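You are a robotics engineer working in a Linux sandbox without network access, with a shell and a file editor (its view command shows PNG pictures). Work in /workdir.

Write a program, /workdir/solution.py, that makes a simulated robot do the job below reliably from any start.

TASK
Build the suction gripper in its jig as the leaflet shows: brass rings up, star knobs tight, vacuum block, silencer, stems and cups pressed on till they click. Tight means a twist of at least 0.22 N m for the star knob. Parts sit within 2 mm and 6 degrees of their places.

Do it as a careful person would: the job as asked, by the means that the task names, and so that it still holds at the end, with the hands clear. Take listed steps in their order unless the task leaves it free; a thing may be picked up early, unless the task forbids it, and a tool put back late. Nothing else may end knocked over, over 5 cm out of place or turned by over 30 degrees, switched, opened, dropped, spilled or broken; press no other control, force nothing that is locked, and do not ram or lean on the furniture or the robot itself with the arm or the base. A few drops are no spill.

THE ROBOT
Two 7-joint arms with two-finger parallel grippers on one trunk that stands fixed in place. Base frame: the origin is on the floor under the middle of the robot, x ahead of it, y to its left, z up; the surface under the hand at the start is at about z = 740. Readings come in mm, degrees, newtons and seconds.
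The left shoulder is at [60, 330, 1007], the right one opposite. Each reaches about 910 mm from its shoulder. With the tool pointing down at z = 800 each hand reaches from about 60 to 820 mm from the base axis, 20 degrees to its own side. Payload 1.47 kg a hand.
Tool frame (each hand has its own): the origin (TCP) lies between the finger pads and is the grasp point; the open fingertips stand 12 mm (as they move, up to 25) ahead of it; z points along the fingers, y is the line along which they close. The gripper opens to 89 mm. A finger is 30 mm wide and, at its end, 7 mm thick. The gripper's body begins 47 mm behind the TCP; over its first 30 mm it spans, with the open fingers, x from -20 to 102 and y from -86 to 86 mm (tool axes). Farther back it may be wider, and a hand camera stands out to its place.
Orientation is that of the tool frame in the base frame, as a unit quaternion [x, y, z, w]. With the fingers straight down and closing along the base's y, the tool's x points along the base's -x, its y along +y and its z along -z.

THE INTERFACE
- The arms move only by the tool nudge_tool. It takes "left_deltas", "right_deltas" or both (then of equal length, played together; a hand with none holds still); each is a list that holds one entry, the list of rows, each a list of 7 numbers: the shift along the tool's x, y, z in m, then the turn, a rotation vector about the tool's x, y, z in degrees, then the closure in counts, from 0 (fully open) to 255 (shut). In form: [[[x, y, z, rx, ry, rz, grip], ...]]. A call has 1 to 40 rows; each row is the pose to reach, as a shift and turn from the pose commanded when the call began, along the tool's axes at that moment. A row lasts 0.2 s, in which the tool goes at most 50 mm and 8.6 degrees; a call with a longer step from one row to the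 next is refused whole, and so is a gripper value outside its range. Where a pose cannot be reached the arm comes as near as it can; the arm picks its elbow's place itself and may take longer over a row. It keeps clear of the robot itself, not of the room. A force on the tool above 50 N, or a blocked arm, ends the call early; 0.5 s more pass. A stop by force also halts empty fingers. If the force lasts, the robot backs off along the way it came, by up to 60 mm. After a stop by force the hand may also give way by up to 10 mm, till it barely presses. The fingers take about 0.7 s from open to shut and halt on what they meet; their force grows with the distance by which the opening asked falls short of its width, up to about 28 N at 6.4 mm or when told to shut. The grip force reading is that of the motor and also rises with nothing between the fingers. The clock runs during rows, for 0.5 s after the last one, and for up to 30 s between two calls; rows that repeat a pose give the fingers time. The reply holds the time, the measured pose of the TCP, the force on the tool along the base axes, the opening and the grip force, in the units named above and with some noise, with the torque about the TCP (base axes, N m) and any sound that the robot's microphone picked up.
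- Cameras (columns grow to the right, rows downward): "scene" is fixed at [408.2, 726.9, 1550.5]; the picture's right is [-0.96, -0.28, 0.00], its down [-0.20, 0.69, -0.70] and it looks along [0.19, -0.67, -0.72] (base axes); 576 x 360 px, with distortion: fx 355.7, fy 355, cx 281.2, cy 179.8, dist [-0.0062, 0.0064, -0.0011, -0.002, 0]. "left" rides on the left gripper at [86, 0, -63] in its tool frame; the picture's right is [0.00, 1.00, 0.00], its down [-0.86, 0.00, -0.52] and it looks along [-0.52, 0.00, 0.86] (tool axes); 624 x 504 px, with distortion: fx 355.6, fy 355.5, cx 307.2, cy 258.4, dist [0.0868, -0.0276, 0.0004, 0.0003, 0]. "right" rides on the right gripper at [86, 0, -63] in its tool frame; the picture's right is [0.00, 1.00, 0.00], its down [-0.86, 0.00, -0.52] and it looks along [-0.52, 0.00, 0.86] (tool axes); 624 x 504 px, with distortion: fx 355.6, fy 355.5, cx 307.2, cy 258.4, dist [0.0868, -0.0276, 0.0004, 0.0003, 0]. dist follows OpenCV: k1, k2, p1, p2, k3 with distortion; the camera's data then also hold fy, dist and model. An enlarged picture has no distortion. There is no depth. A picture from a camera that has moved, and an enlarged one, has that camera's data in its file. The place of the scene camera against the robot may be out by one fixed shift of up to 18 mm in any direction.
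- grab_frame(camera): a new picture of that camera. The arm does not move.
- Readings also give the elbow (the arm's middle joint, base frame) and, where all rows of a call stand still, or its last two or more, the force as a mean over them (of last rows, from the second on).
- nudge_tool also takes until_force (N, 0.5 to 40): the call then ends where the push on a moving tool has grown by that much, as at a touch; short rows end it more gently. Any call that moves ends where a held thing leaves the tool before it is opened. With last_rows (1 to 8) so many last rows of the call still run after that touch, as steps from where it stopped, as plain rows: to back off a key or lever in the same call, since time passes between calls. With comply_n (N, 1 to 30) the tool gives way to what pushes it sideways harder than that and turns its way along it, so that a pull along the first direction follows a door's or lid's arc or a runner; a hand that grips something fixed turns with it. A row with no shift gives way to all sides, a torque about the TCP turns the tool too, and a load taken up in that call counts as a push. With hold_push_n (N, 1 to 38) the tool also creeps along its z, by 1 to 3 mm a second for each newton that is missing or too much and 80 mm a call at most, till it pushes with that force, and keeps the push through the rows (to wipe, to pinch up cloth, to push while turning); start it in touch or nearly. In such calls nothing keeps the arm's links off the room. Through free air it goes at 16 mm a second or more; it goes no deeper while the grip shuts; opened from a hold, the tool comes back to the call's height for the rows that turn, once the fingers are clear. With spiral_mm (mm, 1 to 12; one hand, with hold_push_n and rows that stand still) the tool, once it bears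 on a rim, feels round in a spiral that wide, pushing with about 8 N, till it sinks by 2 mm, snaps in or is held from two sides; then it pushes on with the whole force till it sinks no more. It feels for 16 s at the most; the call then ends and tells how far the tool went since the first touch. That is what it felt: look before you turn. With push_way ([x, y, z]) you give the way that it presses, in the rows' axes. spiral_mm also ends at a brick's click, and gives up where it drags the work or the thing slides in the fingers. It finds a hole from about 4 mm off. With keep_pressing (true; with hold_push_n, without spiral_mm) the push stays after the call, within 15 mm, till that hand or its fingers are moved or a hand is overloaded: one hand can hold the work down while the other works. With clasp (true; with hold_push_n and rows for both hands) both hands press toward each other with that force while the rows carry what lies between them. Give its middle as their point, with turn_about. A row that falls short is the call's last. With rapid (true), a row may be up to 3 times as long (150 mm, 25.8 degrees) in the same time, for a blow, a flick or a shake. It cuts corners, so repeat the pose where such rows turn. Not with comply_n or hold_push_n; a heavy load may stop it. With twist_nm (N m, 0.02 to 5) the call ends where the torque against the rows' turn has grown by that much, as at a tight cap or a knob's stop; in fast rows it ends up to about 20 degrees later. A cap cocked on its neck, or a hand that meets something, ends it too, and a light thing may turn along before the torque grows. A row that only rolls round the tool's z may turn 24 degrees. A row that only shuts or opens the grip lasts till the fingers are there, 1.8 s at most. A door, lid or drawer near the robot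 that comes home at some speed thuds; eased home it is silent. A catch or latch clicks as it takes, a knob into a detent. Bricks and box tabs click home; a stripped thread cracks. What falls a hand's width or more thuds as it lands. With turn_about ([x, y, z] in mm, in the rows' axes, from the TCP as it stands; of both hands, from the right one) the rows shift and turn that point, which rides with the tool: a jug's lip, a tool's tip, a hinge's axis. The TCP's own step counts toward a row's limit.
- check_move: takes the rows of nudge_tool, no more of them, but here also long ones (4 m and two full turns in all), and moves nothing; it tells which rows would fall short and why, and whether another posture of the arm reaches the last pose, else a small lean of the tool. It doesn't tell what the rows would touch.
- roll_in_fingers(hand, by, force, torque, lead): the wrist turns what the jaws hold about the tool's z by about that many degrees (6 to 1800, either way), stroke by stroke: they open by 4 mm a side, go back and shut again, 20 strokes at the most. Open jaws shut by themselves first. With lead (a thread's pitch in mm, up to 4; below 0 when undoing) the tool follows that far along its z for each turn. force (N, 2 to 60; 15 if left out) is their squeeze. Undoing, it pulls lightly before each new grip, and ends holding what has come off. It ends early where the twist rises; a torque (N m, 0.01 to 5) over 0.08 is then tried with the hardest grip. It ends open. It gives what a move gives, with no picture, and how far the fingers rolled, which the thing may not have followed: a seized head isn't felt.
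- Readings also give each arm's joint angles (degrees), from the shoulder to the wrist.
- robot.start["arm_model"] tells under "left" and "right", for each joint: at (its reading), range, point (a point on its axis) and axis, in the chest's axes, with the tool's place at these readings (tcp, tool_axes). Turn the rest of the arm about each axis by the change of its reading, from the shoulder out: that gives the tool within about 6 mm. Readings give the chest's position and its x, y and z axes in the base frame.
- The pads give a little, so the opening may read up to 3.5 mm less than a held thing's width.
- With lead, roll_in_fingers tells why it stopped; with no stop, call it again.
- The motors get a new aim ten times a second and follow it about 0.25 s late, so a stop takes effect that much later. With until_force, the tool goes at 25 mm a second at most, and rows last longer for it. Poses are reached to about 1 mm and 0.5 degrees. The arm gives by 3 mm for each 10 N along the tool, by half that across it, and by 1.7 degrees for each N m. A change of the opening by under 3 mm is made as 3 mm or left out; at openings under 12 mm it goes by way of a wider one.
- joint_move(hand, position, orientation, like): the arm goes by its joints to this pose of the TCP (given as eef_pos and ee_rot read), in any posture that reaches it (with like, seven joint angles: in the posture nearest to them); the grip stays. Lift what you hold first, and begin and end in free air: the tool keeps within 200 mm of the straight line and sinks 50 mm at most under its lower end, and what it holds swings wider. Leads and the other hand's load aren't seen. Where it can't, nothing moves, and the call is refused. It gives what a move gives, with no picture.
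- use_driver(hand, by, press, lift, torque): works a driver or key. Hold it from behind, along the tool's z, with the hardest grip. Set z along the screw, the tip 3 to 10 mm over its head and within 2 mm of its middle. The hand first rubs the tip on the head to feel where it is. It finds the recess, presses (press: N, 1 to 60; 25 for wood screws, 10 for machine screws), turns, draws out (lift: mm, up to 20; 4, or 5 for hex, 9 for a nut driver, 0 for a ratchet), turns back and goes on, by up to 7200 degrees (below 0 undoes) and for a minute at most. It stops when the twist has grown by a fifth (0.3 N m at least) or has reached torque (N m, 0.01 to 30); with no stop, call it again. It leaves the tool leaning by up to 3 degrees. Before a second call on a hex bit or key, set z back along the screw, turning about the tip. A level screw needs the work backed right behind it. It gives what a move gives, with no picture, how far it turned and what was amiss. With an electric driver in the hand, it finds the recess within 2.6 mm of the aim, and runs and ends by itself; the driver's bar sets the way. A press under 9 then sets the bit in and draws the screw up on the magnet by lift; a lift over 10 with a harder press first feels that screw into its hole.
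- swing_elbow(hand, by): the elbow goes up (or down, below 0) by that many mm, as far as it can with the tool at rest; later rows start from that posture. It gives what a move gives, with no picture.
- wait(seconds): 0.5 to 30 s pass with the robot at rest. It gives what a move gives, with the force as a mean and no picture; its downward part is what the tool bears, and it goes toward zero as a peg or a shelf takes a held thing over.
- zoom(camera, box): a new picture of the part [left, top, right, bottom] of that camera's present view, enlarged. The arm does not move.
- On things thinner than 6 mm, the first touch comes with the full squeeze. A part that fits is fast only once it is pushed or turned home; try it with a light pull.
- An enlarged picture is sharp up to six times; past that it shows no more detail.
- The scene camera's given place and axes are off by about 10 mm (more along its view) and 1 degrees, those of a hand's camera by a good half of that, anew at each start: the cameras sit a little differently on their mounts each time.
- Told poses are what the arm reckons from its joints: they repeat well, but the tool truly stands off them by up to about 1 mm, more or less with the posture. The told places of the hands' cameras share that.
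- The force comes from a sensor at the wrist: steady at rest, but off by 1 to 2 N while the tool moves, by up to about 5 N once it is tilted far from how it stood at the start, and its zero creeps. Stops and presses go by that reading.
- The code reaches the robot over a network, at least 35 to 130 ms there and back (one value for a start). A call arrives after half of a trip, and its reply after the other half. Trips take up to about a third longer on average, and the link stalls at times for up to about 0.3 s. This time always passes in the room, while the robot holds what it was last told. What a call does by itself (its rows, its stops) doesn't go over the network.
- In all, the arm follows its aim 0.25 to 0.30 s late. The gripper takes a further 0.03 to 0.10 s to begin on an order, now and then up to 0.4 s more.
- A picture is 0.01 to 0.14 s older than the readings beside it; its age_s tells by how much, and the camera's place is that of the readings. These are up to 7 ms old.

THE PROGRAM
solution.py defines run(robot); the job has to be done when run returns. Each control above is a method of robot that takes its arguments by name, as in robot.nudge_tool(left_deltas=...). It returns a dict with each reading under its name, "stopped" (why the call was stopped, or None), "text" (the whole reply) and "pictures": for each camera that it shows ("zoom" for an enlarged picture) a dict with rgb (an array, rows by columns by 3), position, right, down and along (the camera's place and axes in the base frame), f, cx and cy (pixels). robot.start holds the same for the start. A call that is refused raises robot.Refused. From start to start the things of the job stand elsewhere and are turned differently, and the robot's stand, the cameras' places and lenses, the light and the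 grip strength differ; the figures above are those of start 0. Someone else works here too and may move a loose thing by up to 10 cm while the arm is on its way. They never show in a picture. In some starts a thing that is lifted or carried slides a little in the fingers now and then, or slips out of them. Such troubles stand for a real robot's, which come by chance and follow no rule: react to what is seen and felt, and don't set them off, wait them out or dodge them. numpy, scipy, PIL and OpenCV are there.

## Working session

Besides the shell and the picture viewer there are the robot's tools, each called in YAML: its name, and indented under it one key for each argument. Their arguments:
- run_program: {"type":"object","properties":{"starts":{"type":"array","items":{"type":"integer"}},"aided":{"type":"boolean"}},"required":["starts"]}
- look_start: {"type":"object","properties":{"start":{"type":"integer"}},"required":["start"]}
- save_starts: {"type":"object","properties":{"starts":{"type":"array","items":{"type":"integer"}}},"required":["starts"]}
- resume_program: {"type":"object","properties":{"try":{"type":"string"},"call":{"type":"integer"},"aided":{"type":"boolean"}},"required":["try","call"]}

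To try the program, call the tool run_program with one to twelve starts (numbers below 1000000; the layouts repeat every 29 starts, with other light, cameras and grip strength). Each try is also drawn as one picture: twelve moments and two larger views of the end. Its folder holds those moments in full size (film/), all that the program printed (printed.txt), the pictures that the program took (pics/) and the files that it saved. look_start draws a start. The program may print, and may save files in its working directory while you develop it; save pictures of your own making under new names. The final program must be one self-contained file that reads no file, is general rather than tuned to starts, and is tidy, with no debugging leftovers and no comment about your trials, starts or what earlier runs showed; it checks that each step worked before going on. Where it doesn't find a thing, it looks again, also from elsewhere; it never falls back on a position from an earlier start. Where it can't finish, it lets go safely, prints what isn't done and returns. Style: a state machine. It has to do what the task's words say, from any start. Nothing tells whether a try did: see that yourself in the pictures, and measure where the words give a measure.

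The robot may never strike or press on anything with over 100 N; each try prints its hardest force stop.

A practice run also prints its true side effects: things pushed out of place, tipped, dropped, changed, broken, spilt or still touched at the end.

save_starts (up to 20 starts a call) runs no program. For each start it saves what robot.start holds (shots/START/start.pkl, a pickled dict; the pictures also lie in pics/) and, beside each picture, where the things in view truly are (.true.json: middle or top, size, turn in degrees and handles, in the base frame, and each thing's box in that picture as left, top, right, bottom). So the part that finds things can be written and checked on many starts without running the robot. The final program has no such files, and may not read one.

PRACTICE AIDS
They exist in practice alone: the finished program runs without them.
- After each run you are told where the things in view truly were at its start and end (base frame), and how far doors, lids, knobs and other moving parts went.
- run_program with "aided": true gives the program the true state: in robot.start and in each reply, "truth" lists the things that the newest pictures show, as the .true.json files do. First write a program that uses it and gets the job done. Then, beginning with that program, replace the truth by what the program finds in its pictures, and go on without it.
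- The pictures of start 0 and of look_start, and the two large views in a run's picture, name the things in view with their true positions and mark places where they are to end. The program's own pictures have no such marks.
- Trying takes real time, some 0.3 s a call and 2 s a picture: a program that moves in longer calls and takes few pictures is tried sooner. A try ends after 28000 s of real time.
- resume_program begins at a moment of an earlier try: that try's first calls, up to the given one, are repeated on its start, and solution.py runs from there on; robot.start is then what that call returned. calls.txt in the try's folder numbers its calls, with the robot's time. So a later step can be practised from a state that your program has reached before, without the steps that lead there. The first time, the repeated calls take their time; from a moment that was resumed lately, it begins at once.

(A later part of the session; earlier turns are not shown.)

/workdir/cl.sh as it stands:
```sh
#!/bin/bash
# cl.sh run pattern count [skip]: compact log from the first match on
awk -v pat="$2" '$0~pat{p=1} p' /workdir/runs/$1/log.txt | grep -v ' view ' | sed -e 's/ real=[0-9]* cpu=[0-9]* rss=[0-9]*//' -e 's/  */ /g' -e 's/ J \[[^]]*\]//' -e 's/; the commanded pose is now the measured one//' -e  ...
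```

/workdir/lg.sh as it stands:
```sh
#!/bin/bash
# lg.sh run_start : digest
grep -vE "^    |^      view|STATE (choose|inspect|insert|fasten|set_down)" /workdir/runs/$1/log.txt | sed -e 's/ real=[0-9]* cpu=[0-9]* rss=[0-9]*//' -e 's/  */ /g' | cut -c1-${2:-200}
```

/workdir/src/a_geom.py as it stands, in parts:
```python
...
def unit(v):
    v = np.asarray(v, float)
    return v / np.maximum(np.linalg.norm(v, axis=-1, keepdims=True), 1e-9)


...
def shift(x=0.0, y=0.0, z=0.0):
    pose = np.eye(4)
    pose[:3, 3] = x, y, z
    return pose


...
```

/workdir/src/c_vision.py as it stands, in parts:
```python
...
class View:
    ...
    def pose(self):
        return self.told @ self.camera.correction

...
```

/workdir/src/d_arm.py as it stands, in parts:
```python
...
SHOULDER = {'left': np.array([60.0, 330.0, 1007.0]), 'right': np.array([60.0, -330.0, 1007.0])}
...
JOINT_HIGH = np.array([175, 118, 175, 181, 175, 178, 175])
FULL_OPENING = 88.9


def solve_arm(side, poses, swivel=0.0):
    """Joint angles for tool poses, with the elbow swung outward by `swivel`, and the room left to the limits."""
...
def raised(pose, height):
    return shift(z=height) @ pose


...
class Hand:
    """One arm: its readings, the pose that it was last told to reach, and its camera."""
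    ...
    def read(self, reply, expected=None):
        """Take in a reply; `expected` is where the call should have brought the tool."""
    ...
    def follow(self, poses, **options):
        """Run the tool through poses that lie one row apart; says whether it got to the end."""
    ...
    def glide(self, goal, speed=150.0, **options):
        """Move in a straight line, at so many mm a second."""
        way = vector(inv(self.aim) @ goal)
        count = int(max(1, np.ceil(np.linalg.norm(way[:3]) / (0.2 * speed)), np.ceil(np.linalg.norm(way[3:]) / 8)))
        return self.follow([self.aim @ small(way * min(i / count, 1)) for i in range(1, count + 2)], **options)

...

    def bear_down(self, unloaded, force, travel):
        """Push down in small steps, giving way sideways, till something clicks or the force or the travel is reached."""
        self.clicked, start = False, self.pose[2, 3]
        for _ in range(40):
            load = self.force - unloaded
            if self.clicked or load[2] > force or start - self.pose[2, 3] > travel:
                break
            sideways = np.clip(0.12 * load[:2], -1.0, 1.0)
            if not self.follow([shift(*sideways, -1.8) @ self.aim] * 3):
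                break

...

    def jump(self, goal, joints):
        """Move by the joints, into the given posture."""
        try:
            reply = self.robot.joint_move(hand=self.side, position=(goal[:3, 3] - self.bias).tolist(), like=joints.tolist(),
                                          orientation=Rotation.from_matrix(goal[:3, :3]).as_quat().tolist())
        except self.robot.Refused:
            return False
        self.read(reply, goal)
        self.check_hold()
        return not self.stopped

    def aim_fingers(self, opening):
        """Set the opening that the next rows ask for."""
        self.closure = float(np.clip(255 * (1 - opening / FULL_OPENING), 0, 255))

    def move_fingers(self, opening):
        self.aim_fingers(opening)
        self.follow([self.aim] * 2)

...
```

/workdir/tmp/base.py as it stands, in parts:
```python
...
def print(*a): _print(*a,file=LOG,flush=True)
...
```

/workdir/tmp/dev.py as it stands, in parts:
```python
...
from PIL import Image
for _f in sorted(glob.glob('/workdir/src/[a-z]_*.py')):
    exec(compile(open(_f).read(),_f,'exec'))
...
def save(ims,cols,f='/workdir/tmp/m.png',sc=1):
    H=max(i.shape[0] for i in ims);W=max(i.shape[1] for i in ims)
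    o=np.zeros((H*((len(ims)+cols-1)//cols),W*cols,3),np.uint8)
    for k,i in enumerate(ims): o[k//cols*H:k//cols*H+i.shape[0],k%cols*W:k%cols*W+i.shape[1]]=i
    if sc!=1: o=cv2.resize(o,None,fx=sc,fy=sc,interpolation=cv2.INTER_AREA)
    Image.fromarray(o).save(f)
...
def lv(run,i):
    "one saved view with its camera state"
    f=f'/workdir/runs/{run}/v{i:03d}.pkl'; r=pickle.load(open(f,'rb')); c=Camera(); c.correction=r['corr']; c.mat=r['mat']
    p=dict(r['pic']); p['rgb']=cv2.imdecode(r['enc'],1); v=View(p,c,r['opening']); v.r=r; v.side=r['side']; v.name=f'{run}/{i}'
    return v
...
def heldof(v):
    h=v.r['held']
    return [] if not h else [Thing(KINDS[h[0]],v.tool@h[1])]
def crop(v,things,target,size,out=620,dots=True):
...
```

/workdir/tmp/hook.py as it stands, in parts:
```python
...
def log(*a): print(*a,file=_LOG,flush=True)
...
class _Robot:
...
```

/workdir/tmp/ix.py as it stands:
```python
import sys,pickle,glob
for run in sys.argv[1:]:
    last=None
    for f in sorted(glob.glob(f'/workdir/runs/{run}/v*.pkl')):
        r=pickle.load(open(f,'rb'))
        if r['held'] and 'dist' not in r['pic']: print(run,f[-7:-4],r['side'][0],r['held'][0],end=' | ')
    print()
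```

```bash
cd /workdir && for s in 1 13; do echo == $s; grep -E "STATE pick|SETBACK|feel_way_in|heard|HELD|MISFIT|left the tool| insert .*TOUCH" runs/019_start$s/log.txt | awk '/HELD star knob/{p=1} p' | sed -e 's/ real=[0-9]* cpu=[0-9]* rss=[0-9]*//' -e 's/  */ /g' -e 's/ J \[[^]]*\]//' -e 's/; the commanded pose is now the measured one//' -e 's/ stopped in row [0-9]* ([a-z]* hand)//' -e 's/STATE pick t=\([0-9]*\).* call [0-9]*/\nP \1/' -e 's/ truth d.*//' -e 's/ sw .*->/ ->/' -e 's/ op [0-9. ]*//' -e 's/the [a-z]* tool went since the first touch//' -e 's/it sank and bears.*/SANK/' -e 's/ [0-9.]* #[0-9]* [lr] \([a-z_]*\) \[[^]]*\]/\1/' -e 's/HELD [a-z ]*shift/H/' -e 's/MISFIT [a-z ]*/M/' -e 's/sw [-0-9]* cost.*//' | tr '\n' '|' | sed 's/||P/\nP/g' | cut -c1-420; echo; done
```

```text
== 1
 H [-0.3 -0.1 -0.4] turn [ 0. 2.7 -0. ] q 0.96|insert err [-0.1 -0.2 1.5] F [-1.1 0.2 0.6]: TOUCH|feel_way_in err [ 1.1 -1.6 -0.5] F [-3.7 15.3 4.3]: [0.3, -1.9, -0.3]| H [-0.2 0.2 -0.2] turn [ 0.2 1.8 -0.2] q 0.86|insert err [-0.1 -0.4 2.3] F [-0.6 0.5 0.5]: TOUCH|feel_way_in err [-0.9 -0.4 -0.5] F [0.4 3.3 1.3]: [-2.1, -0.4, -0.2]: SANK| M[0.4 7. 0. 0. ]| M[ 0.2 -0. 0. 0. ]
P 504 star knob l at [538. 488. 751.] q 0.85 tilt 0 w 38/50 -> seat [470. 134. 809.] tilt 0|SETBACK Setback('the fingers did not close on the part as they should')
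P 523 star knob l at [510. 555. 751.] q 0.99 tilt 0 w 38/50 -> seat [470. 134. 809.] tilt 0| H [-0.1 0.3 -0.1] turn [-0.1 -0.2 -0.1] q 0.98|insert err [ 0.1 -0.2 2.1] F [-0.4 0.1 0.2]: TOUCH|feel_way_in err [ 2.5 0.6 -0.5] F [-9.3 -7.6 7.2]: [2.0, 0.6, -0.3]| H [-0. -0. -0.3] turn [ 0.1 -0.7 0.2] q 0.97|insert err [ 0.2 -0. 1.3] F [-0.6 -0.3 -0.1]: TOUCH|feel_way_in err [-2.6 -0.1 -0.3] F [0. 0.1 0. ]: [-2.7, -0.3, -
P 768 vacuum block r at [ 359. -155. 752.] q 0.96 tilt 0 w 26/38 -> seat [470. 50. 791.] tilt 0| H [-0.2 -0.2 0.5] turn [0. 0.4 0.1] q 0.99|insert err [ 0.3 -0. 3.4] F [-1. 0.9 0.5]: TOUCH|feel_way_in err [-0.8 0.7 -0.4] F [-5.2 -2.5 10.3]: [-0.9, 0.7, -0.1]| H [-0.1 0. 0.3] turn [-0. 0.6 0.1] q 1.00| M[0.5 1. 0. 0. ]|bear_down err [0.6 0.7 2.2] F [-4.8 -3.1 20.1]heard: snap| M[ 0.5 -0. 0. 0.2]
P 845 silencer r at [ 602. -208. 748.] q 0.00 tilt 0 w 16/28 -> seat [469. 50. 806.] tilt 90| H [ 0.5 0. -0.4] turn [-0. 0.9 -0.3] q 0.91|insert err [-0.6 0.2 8.8] F [-1. 1.7 -0.7]: TOUCH|feel_way_in err [-0.1 -0.1 -7.5] F [-1.7 1.2 0.3]: [-0.2, -0.5, -1.0] heard: snap: SANK| M[0.7 1.5 0. 0. ]
P 892 cup stem r at [279. -0. 749.] q 0.72 tilt 0 w 16/28 -> seat [540. -35. 792.] tilt 92| H [-0.1 0.1 -0.3] turn [ 0. 0.5 -0.6] q 0.89| M[0.8 1.5 0. 0. ]|bear_down err [ 0.4 -0.7 1.7] F [-1.5 -0.6 16.2]heard: snap| M[0.4 0. 0. 0. ]
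P 958 cup stem l at [ 438. -278. 749.] q 0.69 tilt 0 w 18/30 -> seat [540. 135. 792.] tilt 92| H [0.1 0.1 0. ] turn [ 0. 0.3 -0.8] q 0.86| M[0. 1.5 0. 0. ]|bear_down err [1.7 0.6 1.3] F [-0.1 2.2 21.4]heard: snap| M[0.4 0. 0. 0. ]
P 1032 cup stem r at [ 659. -146. 748.] q 0.73 tilt 0 w 18/30 -> seat [400. -36. 792.] tilt 92| H [-0.3 0. 0.3] turn [ 0. 0. -0.3] q 0.90|insert err [-0.1 0.1 1.9] F [-1. 2.1 0.6]: TOUCH| M[0.3 1.5 0. 0. ]|bear_down err [-0.6 -0.4 2.1] F [-5.3 -2. 16.3]heard: snap| M[0.1 0. 0. 0. ]
P 1087 cup stem r at [ 579. -357. 749.] q 0.60 tilt 0 w 18/30 -> seat [399. 134. 792.] tilt 92| H [-0.7 -0.1 0.4] turn [ 0. 0.5 -0.5] q 0.90| M[0.5 1.5 0. 0. ]|bear_down err [-0.8 -0.6 1.1] F [-4. -3.3 17.6]heard: snap| M[ 0.4 -0. 0. 0. ]
P 1148 suction cup r at [ 599. -113. 751.] q 0.65 tilt 0 w 30/42 -> seat [541. -35. 832.] tilt 0| H [-0.5 0.2 0.1] turn [-0.2 0.2 -0. ] q 0.67| M[0.3 1.5 0. 0. ]|press err [ -8.5 -0.8 -12.5] F [0.1 1. 3.5]: the held thing left the tool
P 1239 suction cup r at [566. -79. 753.] q 0.71 tilt 8 w 30/42 -> seat [540. -35. 832.] tilt 10
P 1253 suction cup r at [ 421. -183. 751.] q 0.65 tilt 0 w 30/42 -> seat [540. -35. 832.] tilt 0| H [-0.5 0.5 0. ] turn [0.5 0.1 0. ] q 0.72| M[0.6 1.5 0. 0. ]|bear_down err [1.2 0.4 2.8] F [-1.8 -0.9 31.7]heard: snap|fasten err [ -2.7 -2.3 -11.2] F [-0.9 0.9 0.4]: the held thing left the tool| M[0.7 0. 0. 0. ]
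P 1315 suction cup l at [ 285. -224. 751.] q 0.63 tilt 0 w 30/42 -> seat [539. 134. 832.] tilt 0| H [-0. -0.9 0.1] turn [ 0.4 -0.2 0. ] q 0.71| M[0.4 1.5 0. 0. ]|bear_down err [ 1.1 -2. 1.2] F [-1.4 -0.7 16.1]heard: snap| M[0.3 0. 0. 0. ]
P 1372 suction cup l at [552. 118. 751.] q 0.64 tilt 20 w 30/42 -> seat [400. -36. 832.] tilt 20| H [-1.3 0.2 -1.8] turn [-0. -5.6 -0. ] q 0.65| H [0.1 0.2 0. ] turn [0.1 0.1 0. ] q 0.70|insert err [ 0.2 -0.4 10.6] F [-0.5 0. 0.2]: TOUCH|feel_way_in err [-3.2 1. -7.8] F [0. 0.5 2.7]: [-3.0, 1.2, -7.1]: SANK| M[0.5 1.5 0. 0. ]|bear_down err [ 0.3 -0.1 0.7] F [-4. 3.5 21.5]heard: snap| M[0.5 0. 0. 0. ]
P 1446 suction cup r at [555. -80. 752.] q 0.87 tilt 45 w 30/36 -> SPOT [381. 242. 749.] tilt 45
P 1480 suction cup l at [392. 242. 752.] q 0.00 tilt 0 w 30/42 -> seat [399. 135. 832.] tilt 75| H [-0.8 -0.4 0.3] turn [0. 0.2 0.1] q 0.63|insert err [-0.2 0.2 5.1] F [-1.2 0.2 -0.2]: TOUCH|feel_way_in err [-6.1 -0.4 -7. ] F [ 0.7 -0.2 1.5]: [-5.9, -0.9, -6.2]: SANK| M[0.5 1.5 0. 0. ]|bear_down err [ 0.6 -0.4 2.2] F [-6.2 3.6 29.8]heard: snap| M[0.4 0. 0. 0. ]|

== 13
 H [ 0.6 0.1 -0.6] turn [0.1 2.2 0. ] q 0.97|feel_way_in err [-2.1 0.4 1.6] F [ 1.4 -0.9 -0.4]: [-2.6, 0.9, 0.1]: SANK| M[0.4 7. 0. 0. ]| M[ 0.3 -0. 0. 0. ]
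P 430 star knob l at [571. 493. 751.] q 0.86 tilt 0 w 38/50 -> seat [568. 85. 809.] tilt 0| H [ 0.4 0.1 -0.9] turn [-0.2 1.9 -0.1] q 0.97|insert err [0.2 0.4 2. ] F [ 0.2 -0.1 -0.2]: TOUCH|feel_way_in err [-1.2 -0.4 -0.4] F [ 0.3 -0.3 0.5]: [-1.6, -0.1, -0.1]: SANK| M[0.4 7. 0. 0. ]| M[ 0.2 -0. 0. 0. ]
P 641 vacuum block r at [ 499. -352. 752.] q 0.83 tilt 0 w 26/38 -> seat [568. 0. 791.] tilt 0| H [-0. 0.5 -0.7] turn [-0.1 0. 0.3] q 1.00| M[0.1 1. 0. 0.2]|bear_down err [0.3 0.4 1. ] F [-5. -2.2 29.3]heard: snap| M[ 0.2 -0. 0. 0.3]
P 695 silencer r at [ 369. -413. 748.] q 0.73 tilt 0 w 16/28 -> seat [568. -0. 806.] tilt 90| H [ 0.4 0.5 -0.4] turn [ 0. 0.4 -0.2] q 0.95| M[0.5 1.5 0. 0. ]|bear_down err [-0.1 0.3 2.3] F [-4.9 -2. 18.2]heard: snap| M[1. 0. 0. 0.]
P 749 cup stem r at [ 413. -148. 749.] q 0.77 tilt 0 w 16/28 -> seat [639. -84. 792.] tilt 92| H [-1.1 0.5 0.3] turn [ 0. 1.9 -0. ] q 0.93| M[0.2 1.5 0. 0. ]|bear_down err [ 0.5 -0.9 1.8] F [-0.4 -0.4 22.6]heard: snap| M[ 0.3 -0. 0. 0. ]
P 815 cup stem l at [699. 3. 749.] q 0.70 tilt 0 w 16/28 -> seat [639. 86. 792.] tilt 92| H [-0.6 -0.3 -0.2] turn [-0. 0.7 1.3] q 0.94| M[0.4 1.5 0. 0. ]|bear_down err [0.9 0.6 2.1] F [-0.3 1.1 11.4]heard: snap| M[0.2 0. 0. 0. ]
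P 874 cup stem r at [ 701. -127. 749.] q 0.77 tilt 0 w 18/30 -> seat [499. -85. 792.] tilt 92|SETBACK Setback('no free way for the arm')
P 904 cup stem r at [ 692. -138. 749.] q 0.00 tilt 0 w 18/30 -> seat [499. -85. 792.] tilt 92| H [-0.5 0.3 0. ] turn [ 0. -0.2 -0.6] q 0.94| M[0.3 1.5 0. 0. ]|bear_down err [-1.9 -1.3 2.5] F [-8. -3.4 22.6]heard: snap| M[ 0.3 -0. 0. 0. ]
P 959 cup stem r at [ 588. -181. 749.] q 0.75 tilt 0 w 18/30 -> SPOT [398. 132. 750.] tilt 0
P 985 cup stem r at [422. 132. 749.] q 0.00 tilt 0 w 18/30 -> seat [498. 84. 792.] tilt 92| H [-0.3 0.3 0.1] turn [ 0. -0.1 -0.5] q 0.92| M[0.5 1.5 0. 0. ]|bear_down err [-0.7 -0.7 1.5] F [-5.1 -4. 25.1]heard: snap| M[0.4 0. 0. 0. ]
P 1042 suction cup r at [ 526. -245. 751.] q 0.75 tilt 0 w 30/42 -> seat [639. -85. 832.] tilt 0| H [-0.4 0.2 0.2] turn [-0.4 0. 0. ] q 0.84| M[0.3 1.5 0. 0. ]|bear_down err [0.9 0.3 2.1] F [-1.3 -0.5 24.7]heard: snap|press err [ -2.7 -0.9 -12.4] F [-0.5 1. 2.1]: the held thing left the tool| M[0.2 0. 0. 0. ]
P 1094 suction cup l at [461. 50. 751.] q 0.70 tilt 0 w 30/42 -> seat [638. 86. 832.] tilt 0| H [-1.3 0.4 -0.1] turn [-0.2 0.3 0. ] q 0.65| M[0.6 1.5 0. 0. ]|bear_down err [ 0.4 -0.2 2.3] F [-3.1 1.8 17.3]heard: snap| M[0.6 0. 0. 0. ]
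P 1147 suction cup r at [404. -14. 751.] q 0.71 tilt 0 w 30/42 -> seat [498. -86. 832.] tilt 0| H [-0. -0.2 0.2] turn [0.2 0.6 0. ] q 0.78|insert err [ 0.1 -0. 5. ] F [0.2 1. 0.6]: TOUCH|feel_way_in err [-6.1 -0.2 -6.4] F [ 1. 0.8 10.1]: [-6.2, -0.5, -1.7]| H [ 2.6 0.5 -0.8] turn [ 0.6 11. -0. ] q 0.98| H [ 0.2 0.1 -0.2] turn [ 0. 0.1 -0. ] q 0.98| M[0.4 1.5 0. 0. ]|bear_down err [ 0.1 -0. 1.1] F [-4.5 -1.3 18.3]hear
P 1225 suction cup r at [ 708. -405. 751.] q 0.73 tilt 10 w 30/42 -> seat [498. 84. 832.] tilt 10| H [-0.4 0.2 -0. ] turn [ 0.2 1.9 -0. ] q 0.81| M[0.4 1.5 0. 0. ]|bear_down err [0.3 0.5 2.3] F [-3.8 -2.6 27.1]heard: snap| M[0.2 0. 0. 0. ]|
```

```bash
cd /workdir && W=170 ./cl.sh 019_start1 "HELD suction cup" 36; python3 tmp/ix.py 019_start1 019_start13 | sed 's/019_start[0-9]* //g'
```

```text
 HELD suction cup shift [-0.5 0.2 0.1] turn [-0.2 0.2 -0. ] q 0.67 truth d [2.1 0.4 0.2] tilt 0
 DRIFT [-1.21, 0.71, -0.06, 0.07, 0.02, -0.6] q 0.63 beam [-0.7 -0.4 0. 0. -0. 0.3]
 1174.9 #491 r insert [539.5 -35.1 877.9] err [ 0.2 -0.1 0.1] F [-1.1 0.7 0.4] op 29.5 
 1176.7 #492 r insert [540.1 -35. 867.5] err [0.8 0. 1.2] F [-1. 0.7 2.8] op 29.5 
 1178.0 #493 r move_fingers [539.7 -34.9 866.5] err [ 0.2 0.1 -0.1] F [-1.4 1. 0.5] op 42.1 
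 1179.5 #494 r let_go [538.9 -35.5 921.8] err [-0.6 -0.5 0.2] F [-1.1 1.1 0.1] op 42.1 
STATE inspect t=1179.5 call 494 
 1181.1 #495 r drive [540.9 -35.2 921.8] err [ 0.2 -0.2 0.3] F [-1.1 1.3 0.3] op 42.1 
 1182.6 #496 r move_fingers [540.8 -35.1 921.9] err [ 0.1 -0.1 0.3] F [-1.1 1.2 0.2] op 18.4 
 DRIFT [-1.29, 0.21, -0.07, 0.28, 0.32, -0.31] q 0.76 beam [-0.7 -0.4 0. 0. -0. 0.2]
 SEATED q 0.84 truth d [ 0.5 0.8 -0.5] tilt 0
 MISFIT suction cup [0.3 1.5 0. 0. ]
STATE fasten t=1182.6 call 498 
 1185.4 #499 r press [539.2 -35.2 883.5] err [-0.2 0.4 -0.1] F [-1.2 1.1 0.3] op 18.0 
 1187.0 #500 r press [539.3 -35.5 879.3] err [-0.1 0.1 5.7] F [-1. 1.1 1.7] op 18.4: TOUCH
 1188.3 #501 r bear_down [539.7 -35.5 878.9] err [0.4 0. 1.4] F [-0.5 0.9 3.3] op 18.4 
 1189.6 #502 r bear_down [540.1 -35.3 878.9] err [0.6 0.2 2.8] F [-1. 0.7 4.8] op 18.4 
 1190.9 #503 r bear_down [540.2 -35.3 878.8] err [0.1 0. 1.7] F [-1.6 0.1 7.9] op 18.4 
 1192.2 #504 r bear_down [540.4 -35.2 878.8] err [0.3 0.3 3.1] F [-2.9 -0.8 11. ] op 18.4 
 1193.4 #505 r bear_down [540.6 -35.2 878.7] err [0.4 0.2 1.7] F [-2.6 -0.6 12.4] op 18.4 
 1194.7 #506 r bear_down [541.1 -35.3 878.3] err [1. 0.3 2.7] F [-2.8 0.1 14.1] op 18.4 
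 1196.0 #507 r bear_down [541.1 -35.2 878.2] err [0.2 0.2 1.7] F [-3.3 -1.2 17.1] op 18.7 
 1197.3 #508 r bear_down [541.3 -35.2 878.1] err [0.6 0.4 3. ] F [-4. -0.7 18.7] op 18.4 
 1198.6 #509 r bear_down [541.6 -35.2 877.9] err [0.6 0.2 1.6] F [-3.5 -0.6 20.7] op 18.7 
 1199.8 #510 r bear_down [542.5 -35.2 877.4] err [1.7 0.4 2.5] F [-4.1 -1.1 22.9] op 18.7 
 1201.8 #511 r bear_down [543.3 -34.6 874.7] err [ 1.1 0.9 -0.9] F [ 1.3 1.6 19.2] op 19.1 
 1203.1 #512 r bear_down [543.5 -34.5 874.6] err [0.8 0.7 1. ] F [-0.7 0.8 22.4] op 19.4 
 1204.4 #513 r bear_down [543.8 -34.5 874.4] err [0.8 0.6 2.4] F [-1.8 -0.1 25.7] op 19.4 
 1205.7 #514 r bear_down [543.7 -34.7 874.1] err [-0. -0.1 1.5] F [-1.1 0.3 26.6] op 20.2 
 1207.5 #515 r bear_down [544.3 -34.4 874. ] err [0.6 0.4 2.8] F [-2.1 -0.1 29.5] op 19.1 
 1208.8 #516 r bear_down [544.5 -34.3 873.8] err [0.3 0.2 1.6] F [-1.7 -0.1 31.7] op 19.1 
 1210.1 #517 r bear_down [545.3 -34.1 873.4] err [1.1 0.5 2.6] F [-0.7 0.3 32.3] op 19.1 
 1211.4 #518 r bear_down [546.2 -34.2 873. ] err [ 0.8 -0. 1.4] F [-1. -0.2 35. ] op 19.1 
 1212.6 #519 r bear_down [546.7 -34.2 872.8] err [1.1 0.2 2.6] F [-0.3 0.1 36. ] op 19.1 
 1213.9 #520 r bear_down [547.5 -34.2 872.3] err [0.7 0.1 1.3] F [ 0.4 0.5 37.1] op 19.4 
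 1215.2 #521 r bear_down [552.5 -34.5 869. ] err [ 5.3 -0.1 -0.5] F [11.6 3.3 31.2] op 19.4 
031 l main beam | 039 l cross arm | 055 l cross arm | 061 r star knob | 063 r star knob | 076 l star knob | 078 l star knob | 086 r vacuum block | 088 r vacuum block | 096 r silencer | 102 r cup stem | 110 l cup stem | 118 r cup stem | 126 r cup stem | 134 r suction cup | 153 r suction cup | 161 l suction cup | 169 l suction cup | 171 l suction cup | 181 l suction cup | 
031 l main beam | 037 l cross arm | 059 l cross arm | 065 l star knob | 073 l star knob | 081 r vacuum block | 089 r silencer | 097 r cup stem | 105 l cup stem | 115 r cup stem | 125 r cup stem | 133 r suction cup | 141 l suction cup | 149 r suction cup | 151 r suction cup | 153 r suction cup | 161 r suction cup | 
```

```bash
cd /workdir && ls runs/019_start1/pics | wc -l; ls runs/019_start1/pics | sed -n '20,30p'; sed -n '495,500p' runs/019_start1/calls.txt | cut -c1-200; grep STATE runs/019_start1/log.txt | tail -2 | cut -c1-100;  grep STATE runs/019_start13/log.txt | tail -1 | cut -c1-100; grep STATE runs/019_start7/log.txt | tail -1 | cut -c1-100; cat > tmp/a.py <<'E'
exec(open('/workdir/tmp/dev.py').read())
ims=[]
for run,i in (('019_start1',134),('019_start1',169),('019_start1',181),('019_start13',133),('019_start13',149),('019_start13',153)):
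    v=lv(run,i); h=heldof(v); print(v.r['opening']); ims.append(crop(v,h,h[0].centre,50,410))
save(ims,3)
E
python3 tmp/a.py; du -sh runs
```

```text
378
016_zoom.png
018_right.json
018_right.png
019_zoom.json
019_zoom.png
020_zoom.json
020_zoom.png
023_right.json
023_right.png
024_zoom.json
024_zoom.png
495 1182.9 s zoom
496 1185.4 s nudge_tool
497 1187.0 s nudge_tool
498 1188.3 s nudge_tool
499 1189.6 s nudge_tool
500 1190.9 s nudge_tool
STATE review t=1551.6 call 728 real=2461 cpu=250 rss=610 
STATE finish t=1556.4 call 731 real=2467 cpu=252 rss=610 
STATE finish t=1293.7 call 636 real=1974 cpu=187 rss=622 
STATE finish t=6622.8 call 3097 real=8551 cpu=2937 rss=635 
23.0
22.7
22.7
23.2
23.2
29.6
4.1G	runs
```

View /workdir/tmp/m.png

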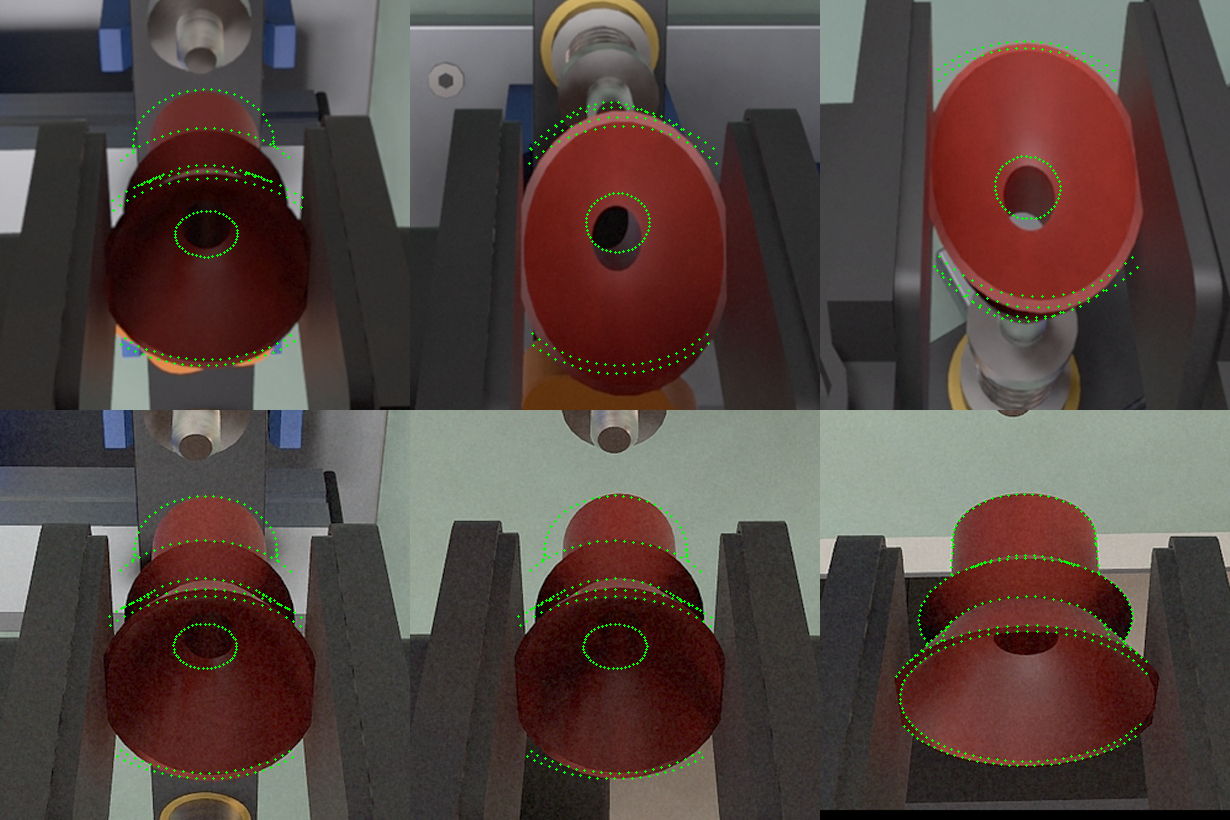

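```bash
cd /workdir && W=200 ./cl.sh 019_start1 "STATE pick t=504" 16; echo; W=200 ./cl.sh 019_start13 "STATE pick t=874" 22; for s in 7 19; do echo == $s; ./lg.sh 019_start$s 150 | grep -vE "DRIFT|CONFIRM $|SEATED|FOUND|STATE recover" | sed -e 's/ sw .*->/ ->/' -e 's/ truth d.*//' | head -42; done
```

```text
STATE pick t=504.4 call 190 star knob l at [538. 488. 751.] q 0.85 tilt 0 w 38/50 sw 0 cost 0.0 least 1.0 -> seat [470. 134. 809.] tilt 0 op 50 sw 0 cost 0.0
 508.0 #191 r drive [ 338.5 -450. 1051.8] err [-0.5 0. 0.2] F [-0.7 0.7 0.1] op 52.6 
 510.5 #192 l drive [537.7 488. 841.5] err [-0. -0. -0.3] F [-0.6 -0.1 -0.2] op 0.0 
 512.0 #193 l move_fingers [537.5 488.2 841.7] err [-0.2 0.2 -0. ] F [-0.5 -0.1 -0.4] op 50.0 
 CONFIRM star knob q 0.99 moved 0.7 truth d [-0.4 1.6 0.4] tilt 0
 513.8 #196 l pick [537.2 487.3 803.3] err [-0.2 -0.1 -0.5] F [-0.1 0.2 -0.3] op 50.0 
 516.1 #197 l pick [537.4 487.2 771.7] err [ 0. -0.2 -0.1] F [-0.1 -0.1 -0.2] op 50.0 
 517.6 #198 l move_fingers [537.4 487.2 771.8] err [ 0. -0.1 0. ] F [-0.1 0. -0.3] op 0.0 
SETBACK Setback('the fingers did not close on the part as they should')
STATE recover t=517.6 call 198 Setback('the fingers did not close on the part as they should')
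 518.8 #199 l move_fingers [537.4 487.2 771.8] err [ 0. -0.1 0. ] F [-0.2 -0.1 -0.2] op 11.9 
 520.5 #200 l recover [537.6 487.3 812.3] err [0.2 0. 0.5] F [-0.5 -0.1 -0.6] op 11.9 
STATE search t=520.5 call 200 
 523.4 #201 l drive [ 537.7 447. 1002.4] err [ 0. -0. 0.8] F [-0.5 -0.2 -0.2] op 11.9 
 CONFIRM 
 FOUND {} knob:0.99 arm:0.90 arm:0.94 beam:0.94 jig:0.74 lock:0.96 cup:0.74 cup:0.70 cup:0.67 cup:0.64 stem:0.75 stem:0.72 stem:0.69 stem:0.60 ncer:0.00 knob:0.99 rack:4.79 bin:1.35 flet:2.74

STATE pick t=874.1 call 359 cup stem r at [ 701. -127. 749.] q 0.77 tilt 0 w 18/30 sw 0 cost 0.8 least 1.0 -> seat [499. -85. 792.] tilt 92 op 30 sw 40 cost 1.5
 879.9 #360 l drive [ 338.8 450. 1051. ] err [-0.2 0. -0.6] F [-1.7 0. 0.3] op 0.0 
 883.0 #361 r drive [ 699.6 -123.6 836.4] err [-0.2 0.7 -0. ] F [0.5 1.5 0.5] op 0.0 
 884.6 #362 r move_fingers [ 699.8 -123.7 836.7] err [0. 0.4 0.3] F [0.3 1.2 0.4] op 30.0 
 CONFIRM cup stem q 0.82 moved 1.9 truth d [-0.7 -0.6 0.5] tilt 92
 886.6 #365 r pick [ 701.6 -124.6 798.7] err [-0.1 -0.6 0.2] F [0.5 1.4 0.4] op 30.0 
 888.9 #366 r pick [ 701.9 -124.5 766.7] err [ 0.2 -0.4 0.2] F [0.2 1.3 0.6] op 30.0 
 890.2 #367 r move_fingers [ 701.9 -124.5 766.8] err [ 0.1 -0.3 0.2] F [0.1 1.3 0.6] op 18.0 
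 891.8 #368 r pick [ 701.6 -124. 821.7] err [-0.2 0.2 0.1] F [0.2 1.3 0.2] op 18.0 
STATE insert t=891.8 call 368 
SETBACK Setback('no free way for the arm')
STATE recover t=891.8 call 368 Setback('no free way for the arm')
 894.4 #369 r recover [ 701.3 -124.5 861.7] err [-0.4 -0.3 0.1] F [0.4 1.3 0.3] op 18.0 
STATE set_down t=894.4 call 369 
 897.7 #370 r drive [ 693.9 -137.8 821.4] err [-0.1 0.2 -0.4] F [0.3 1. 0.1] op 18.0 
 899.0 #371 r set_down [ 693.9 -138.4 782.6] err [-0.1 -0.4 0.8] F [0.2 1.3 0.2] op 18.0 
 901.3 #372 r set_down [ 694.4 -138.2 766.5] err [ 0.4 -0.2 2.7] F [0.6 1.1 0.8] op 18.0: TOUCH
 902.6 #373 r move_fingers [ 694.4 -138.2 766.5] err [0. 0. 0.] F [0.4 1.1 0.5] op 34.4 
 904.1 #374 r let_go [ 694.6 -137.9 822. ] err [0.2 0.3 0.5] F [0.3 1.3 0.5] op 34.4 
STATE choose t=904.1 call 374 
STATE pick t=904.1 call 374 cup stem r at [ 692. -138. 749.] q 0.00 tilt 0 w 18/30 sw 0 cost 0.8 least 1.0 -> seat [499. -85. 792.] tilt 92 op 30 sw 0 cost 1.7
 906.9 #375 r drive [ 694.8 -138.3 836.6] err [ 0.3 -0.3 0.1] F [0.2 1.1 0.3] op 34.4 
== 7
STATE survey t=0.0 call 0 
STATE search t=54.8 call 42 
STATE pick t=54.8 call 42 main beam l at [476. 467. 769.] q 0.84 tilt 0 w 25/37 -> seat [570. -0. 754.] tilt 0 op 37 sw 0 cost
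 CONFIRM main beam q 0.93 moved 0.3
 HELD main beam shift [-0.1 -0.1 -0.1] turn [-0.2 -0.2 -0.1] q 0.93
 MISFIT main beam [0.1 0. 0. 0. ]
STATE pick t=113.3 call 62 cup stem r at [654. -50. 749.] q 0.60 tilt 0 w 18/30 -> SPOT [668. -18. 750.] tilt 0 op 30 sw 0 cos
 CONFIRM suction cup q 0.61 moved 0.3
STATE pick t=144.2 call 76 cross arm l at [407. 80. 746.] q 0.96 tilt 0 w 25/37 -> seat [570. -85. 790.] tilt 0 op 37 sw 0 cos
 CONFIRM cross arm q 0.99 moved 0.2
 HELD cross arm shift [ 0.4 -0. -0.2] turn [-0.2 -0. -0.1] q 0.99
 MISFIT cross arm [ 0.2 -0. 0. 0. ]
STATE pick t=186.9 call 98 cross arm l at [761. 310. 746.] q 0.78 tilt 0 w 25/37 -> seat [570. 85. 790.] tilt 0 op 37 sw 0 cos
 CONFIRM cross arm q 0.93 moved 0.5
 HELD cross arm shift [-0.3 -0.1 -0.4] turn [-0. -0.3 0. ] q 0.97
 MISFIT cross arm [0.2 0. 0. 0. ]
STATE pick t=222.0 call 118 star knob l at [680. 136. 751.] q 0.97 tilt 0 w 38/50 -> seat [570. -85. 809.] tilt 0 op 50 sw 0 c
 CONFIRM star knob q 0.98 moved 0.5
 HELD star knob shift [ 0. -0.1 -0.1] turn [-0. 2.4 0. ] q 0.94
 HELD star knob shift [-0.2 -0.1 -0.2] turn [-0.1 0.6 0.2] q 0.98
 HELD star knob shift [ 0.1 -0. -0.4] turn [-0.3 0.3 0.3] q 0.96
 MISFIT star knob [2.6 7. 6.7 0. ]
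STATE pick t=297.3 call 154 star knob r at [572. -83. 820.] q 0.97 tilt 4 w 38/50 -> seat [568. -84. 809.] tilt 5 op 50 sw 0 c
 CONFIRM star knob q 0.94 moved 1.6
 HELD star knob shift [-0.3 0.5 -0.7] turn [ 0.6 -1. -0.1] q 0.92
 HELD star knob shift [ 0.6 0.1 -0.5] turn [0.4 1.2 0.2] q 0.88
 HELD star knob shift [ 0. 0. -0.3] turn [-0.1 -2.7 0.8] q 0.93
 HELD star knob shift [ 0. -0. -0.2] turn [-0.1 -1. 0.7] q 0.93
SETBACK Setback('the part does not go into its seat')
SETBACK Dropped('a part slipped out of the fingers')
STATE search t=384.8 call 193 
 CONFIRM suction cup q 0.60 moved 0.3
 CONFIRM star knob q 0.94 moved 2.2
 CONFIRM suction cup q 0.69 moved 0.7
 CONFIRM suction cup q 0.61 moved 0.2
 CONFIRM suction cup q 0.67 moved 0.6
 CONFIRM cup stem q 0.61 moved 2.9
 CONFIRM cup stem q 0.70 moved 0.7
STATE pick t=465.1 call 248 star knob l at [507. 189. 751.] q 0.94 tilt 0 w 38/50 -> seat [572. -87. 809.] tilt 0 op 50 sw 0 c
 CONFIRM star knob q 0.99 moved 2.3
 HELD star knob shift [-0.6 -0.2 -0.4] turn [-0. -0.5 0.1] q 0.94
 HELD star knob shift [ 0.3 -0. -0.3] turn [ 0.1 1.4 -0.1] q 0.96
== 19
STATE survey t=0.0 call 0 
STATE search t=54.3 call 42 
 CONFIRM suction cup q 0.73 moved 1.4
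STATE pick t=87.0 call 46 main beam l at [445. 152. 769.] q 0.75 tilt 0 w 25/37 -> seat [570. -51. 754.] tilt 0 op 37 sw 0 cos
 CONFIRM main beam q 0.96 moved 1.3
 HELD main beam shift [-0.4 -0.5 -0.6] turn [-0.1 0.1 -0.3] q 0.93
 MISFIT main beam [0.2 0. 0. 0.1]
STATE pick t=121.8 call 66 cup stem r at [ 491. -149. 751.] q 0.87 tilt 10 w 18/30 -> SPOT [378. 82. 750.] tilt 8 op 30 sw 0 
 CONFIRM cup stem q 0.76 moved 1.3
STATE pick t=149.6 call 81 cross arm l at [648. 121. 746.] q 0.87 tilt 10 w 25/37 -> seat [ 571. -136. 790.] tilt 10 op 37 sw 
 CONFIRM cross arm q 1.00 moved 1.8
 HELD cross arm shift [-0.8 -0.6 -0.1] turn [ 0. 0.2 -0.2] q 0.99
 MISFIT cross arm [0.4 0. 0. 0.2]
STATE pick t=191.1 call 104 cross arm l at [616. 218. 746.] q 0.84 tilt 0 w 25/37 -> seat [570. 34. 790.] tilt 0 op 37 sw 0 co
 CONFIRM cross arm q 0.99 moved 1.4
 HELD cross arm shift [-0.3 -0.6 -0.1] turn [-0.1 0.1 -0.1] q 0.89
 MISFIT cross arm [0.7 0. 0. 0. ]
STATE pick t=221.8 call 125 star knob r at [374. 280. 751.] q 0.98 tilt 0 w 38/50 -> seat [ 571. -136. 809.] tilt 0 op 50 sw 0
 CONFIRM star knob q 1.00 moved 1.9
 HELD star knob shift [-0. 0.4 -0.5] turn [0. 2.4 0. ] q 0.96
 HELD star knob shift [-0.1 0. -0.2] turn [ 0.1 2.7 -0. ] q 0.97
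 HELD star knob shift [ 0.3 -0.1 -0.3] turn [-0.2 0.3 -0.1] q 0.97
 HELD star knob shift [1.1 0. 2.3] turn [-0.8 2. 0.7] q 0.83
 HELD star knob shift [0.1 0. 0.1] turn [-0.9 0.8 0.6] q 0.87
 HELD star knob shift [-0.1 0.2 -0. ] turn [-0.3 -0.3 0.5] q 0.90
 MISFIT star knob [4. 7.3 3.7 0. ]
STATE pick t=308.5 call 170 star knob r at [ 570. -138. 820.] q 0.98 tilt 1 w 38/50 -> seat [ 573. -141. 809.] tilt 3 op 50 sw
 CONFIRM star knob q 0.94 moved 2.7
 HELD star knob shift [-0.1 0.3 -0.2] turn [-0.2 -1. 0.4] q 0.92
 MISFIT star knob [2.2 7. 0. 0. ]
STATE search t=552.4 call 204 
 CONFIRM suction cup q 0.73 moved 0.9
 CONFIRM suction cup q 0.68 moved 0.3
 CONFIRM suction cup q 0.62 moved 0.0
 CONFIRM suction cup q 0.77 moved 0.5
 CONFIRM suction cup q 0.77 moved 0.8
 CONFIRM suction cup q 0.73 moved 0.3
 CONFIRM suction cup q 0.74 moved 0.6
 CONFIRM cup stem q 0.74 moved 0.3
 CONFIRM cup stem q 0.72 moved 1.8
 CONFIRM vacuum block q 0.97 moved 0.7
 CONFIRM star knob q 0.82 moved 0.5
```

```bash
cd /workdir && cat > tmp/ed.py <<'E'
def sub(f,a,b,n=1):
    f='/workdir/src/'+f; s=open(f).read(); assert s.count(a)>=1,(f,a); open(f,'w').write(s.replace(a,b) if n==0 else s.replace(a,b,n))
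def between(f,a,b,new):
    f='/workdir/src/'+f; s=open(f).read(); i=s.index(a); j=s.index(b,i) if b else len(s); open(f,'w').write(s[:i]+new+s[j:])
A,M,V,D,B,P,G='a_geom.py b_models.py c_vision.py d_arm.py e_bench.py f_plan.py g_task.py'.split()
E
python3 - <<'E'
exec(open('/workdir/tmp/ed.py').read())
between(D,'    def bear_down','    def jump','''    def bear_down(self, unloaded, force, travel, brace=np.zeros(2)):
        """Push down in small steps till something clicks or the force or the travel is reached.

        Under load the arm swings away from its shoulder, so each step draws it back; past BRACE_FROM
        the tool also pushes sideways, by `brace` for each further newton.
        """
        self.clicked, start = False, self.pose[:3, 3].copy()
        back = 0.5 * unit((SHOULDER[self.side] - start)[:2])
        for _ in range(40):
            load, gone = self.force - unloaded, self.pose[:3, 3] - start
            if self.clicked or load[2] > force or -gone[2] > travel or np.hypot(*gone[:2]) > 4:
                break
            excess = load[:2] + brace * max(load[2] + 2 - BRACE_FROM, 0)
            if not self.follow([shift(*np.clip(0.2 * excess, -1.5, 1.5) + back * (load[2] > 1), -1.8) @ self.aim] * 3):
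                break

    def ease(self, unloaded):
        """Give way to the load till the tool barely presses."""
        for _ in range(5):
            load = self.force - unloaded
            if np.linalg.norm(load) < 2.5:
                break
            self.follow([shift(*load * GIVE) @ self.aim] * 3)
        self.aim = self.pose.copy()

    def feel_round(self):
        """Push down lightly and feel round till the held part sinks in."""
        self.follow([self.aim] * 2, hold_push_n=10, spiral_mm=3, push_way=(-self.aim[2, :3]).tolist())

''')
sub(D,"FULL_OPENING = 88.9\n","FULL_OPENING = 88.9\nGIVE = np.array([0.22, 0.22, 0.5])\nBRACE_FROM = 12.0\n")
E
cat > tmp/exp.py <<'E'
def run(robot):
    Hand.view_of=lambda s,p:None
    robot.start['pictures']={'left':0,'right':0}
    h=Hand(_Robot(robot),'right'); h.aim_fingers(18)
    top=h.aim.copy(); top[:3,3]=(539.3,-35.3,878.5)
    for opening,limit in ((10,42),(10,42),(18,30),(0,30)):
        log('=== opening',opening)
        h.move_fingers(opening); h.glide(raised(top,5),80); u=h.force
        h.glide(raised(top,-5),10,until_force=3)
        h.bear_down(u,limit,14,np.array([-0.36,0]))
        h.ease(u); h.glide(raised(top,25),40)
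E
./mk.sh tmp/exp.py; sed -n '491,494p' runs/019_start1/calls.txt; grep -m3 -A1 "main beam.*-> seat" runs/019_start1/log.txt | head -0; grep -m2 " pick " runs/019_start1/log.txt >/dev/null; awk '/HELD main beam/{exit} {l=$0; if ($0~/insert/) print}' runs/019_start1/log.txt | tail -1 | cut -c1-120
```

```text
491 1179.5 s nudge_tool
492 1181.1 s joint_move
493 1182.6 s nudge_tool
494 1182.7 s grab_frame
    103.7 #53 l insert [469.6  50.3 828.9] err [-0.3  0.5 -0.7] F [-0.4  0.1 -2.6] op 24.8 J [ 31  16   4 122  -1  42 -5
```

resume_program:
  try: "019_start1"
  call: 493
  aided: true

```text
start 1: the program ran to its end; ended at 1304 s after 92 calls; force stops 0; side effects: none; picture: runs/020_start1/film.png
truly, at the start (base frame, mm): main beam middle [360.0, 133.0, 769.0], turned -140.0 degrees; cross arm middle [453.0, 296.0, 746.0], turned -94.0 degrees; cross arm middle [578.0, 354.0, 746.0], turned 8.0 degrees; cup stem middle [579.0, -356.0, 749.0], turned -91.0 degrees; suction cup middle [551.0, 118.0, 751.0], turned 114.0 degrees; cup stem middle [278.0, 2.0, 749.0], turned -171.0 degrees; suction cup middle [600.0, -113.0, 751.0], turned 63.0 degrees; star knob middle [537.0, 489.0, 751.0], turned 61.0 degrees; cup stem middle [660.0, -146.0, 749.0], turned -177.0 degrees; suction cup middle [421.0, -183.0, 751.0], turned 35.0 degrees; cup stem middle [437.0, -277.0, 749.0], turned 173.0 degrees; suction cup middle [285.0, -223.0, 751.0], turned 90.0 degrees; star knob middle [315.0, 274.0, 751.0], turned 104.0 degrees; vacuum block middle [360.0, -155.0, 752.0], turned -85.0 degrees; silencer middle [584.0, -12.0, 748.0], turned -139.0 degrees; gripper leaflet middle [748.0, 146.0, 873.0], turned -92.0 degrees
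truly, at the end (base frame, mm): main beam middle [470.0, 50.0, 783.0], turned 89.0 degrees; cross arm middle [469.0, -35.0, 796.0], turned 90.0 degrees; cross arm middle [470.0, 135.0, 796.0], turned -90.0 degrees; suction cup middle [551.0, 118.0, 751.0], turned 114.0 degrees; cup stem middle [539.0, -35.0, 815.0], turned -80.0 degrees; suction cup middle [539.0, -35.0, 842.0], turned 61.0 degrees; star knob middle [471.0, 135.0, 813.0], turned 4.0 degrees; cup stem middle [399.0, -34.0, 815.0], turned 130.0 degrees; suction cup middle [421.0, -183.0, 751.0], turned 35.0 degrees; star knob middle [469.0, -35.0, 813.0], turned 69.0 degrees; vacuum block middle [470.0, 50.0, 802.0], turned 89.0 degrees; silencer middle [470.0, 50.0, 823.0], turned 145.0 degrees; gripper leaflet middle [748.0, 146.0, 873.0], turned -92.0 degrees
```

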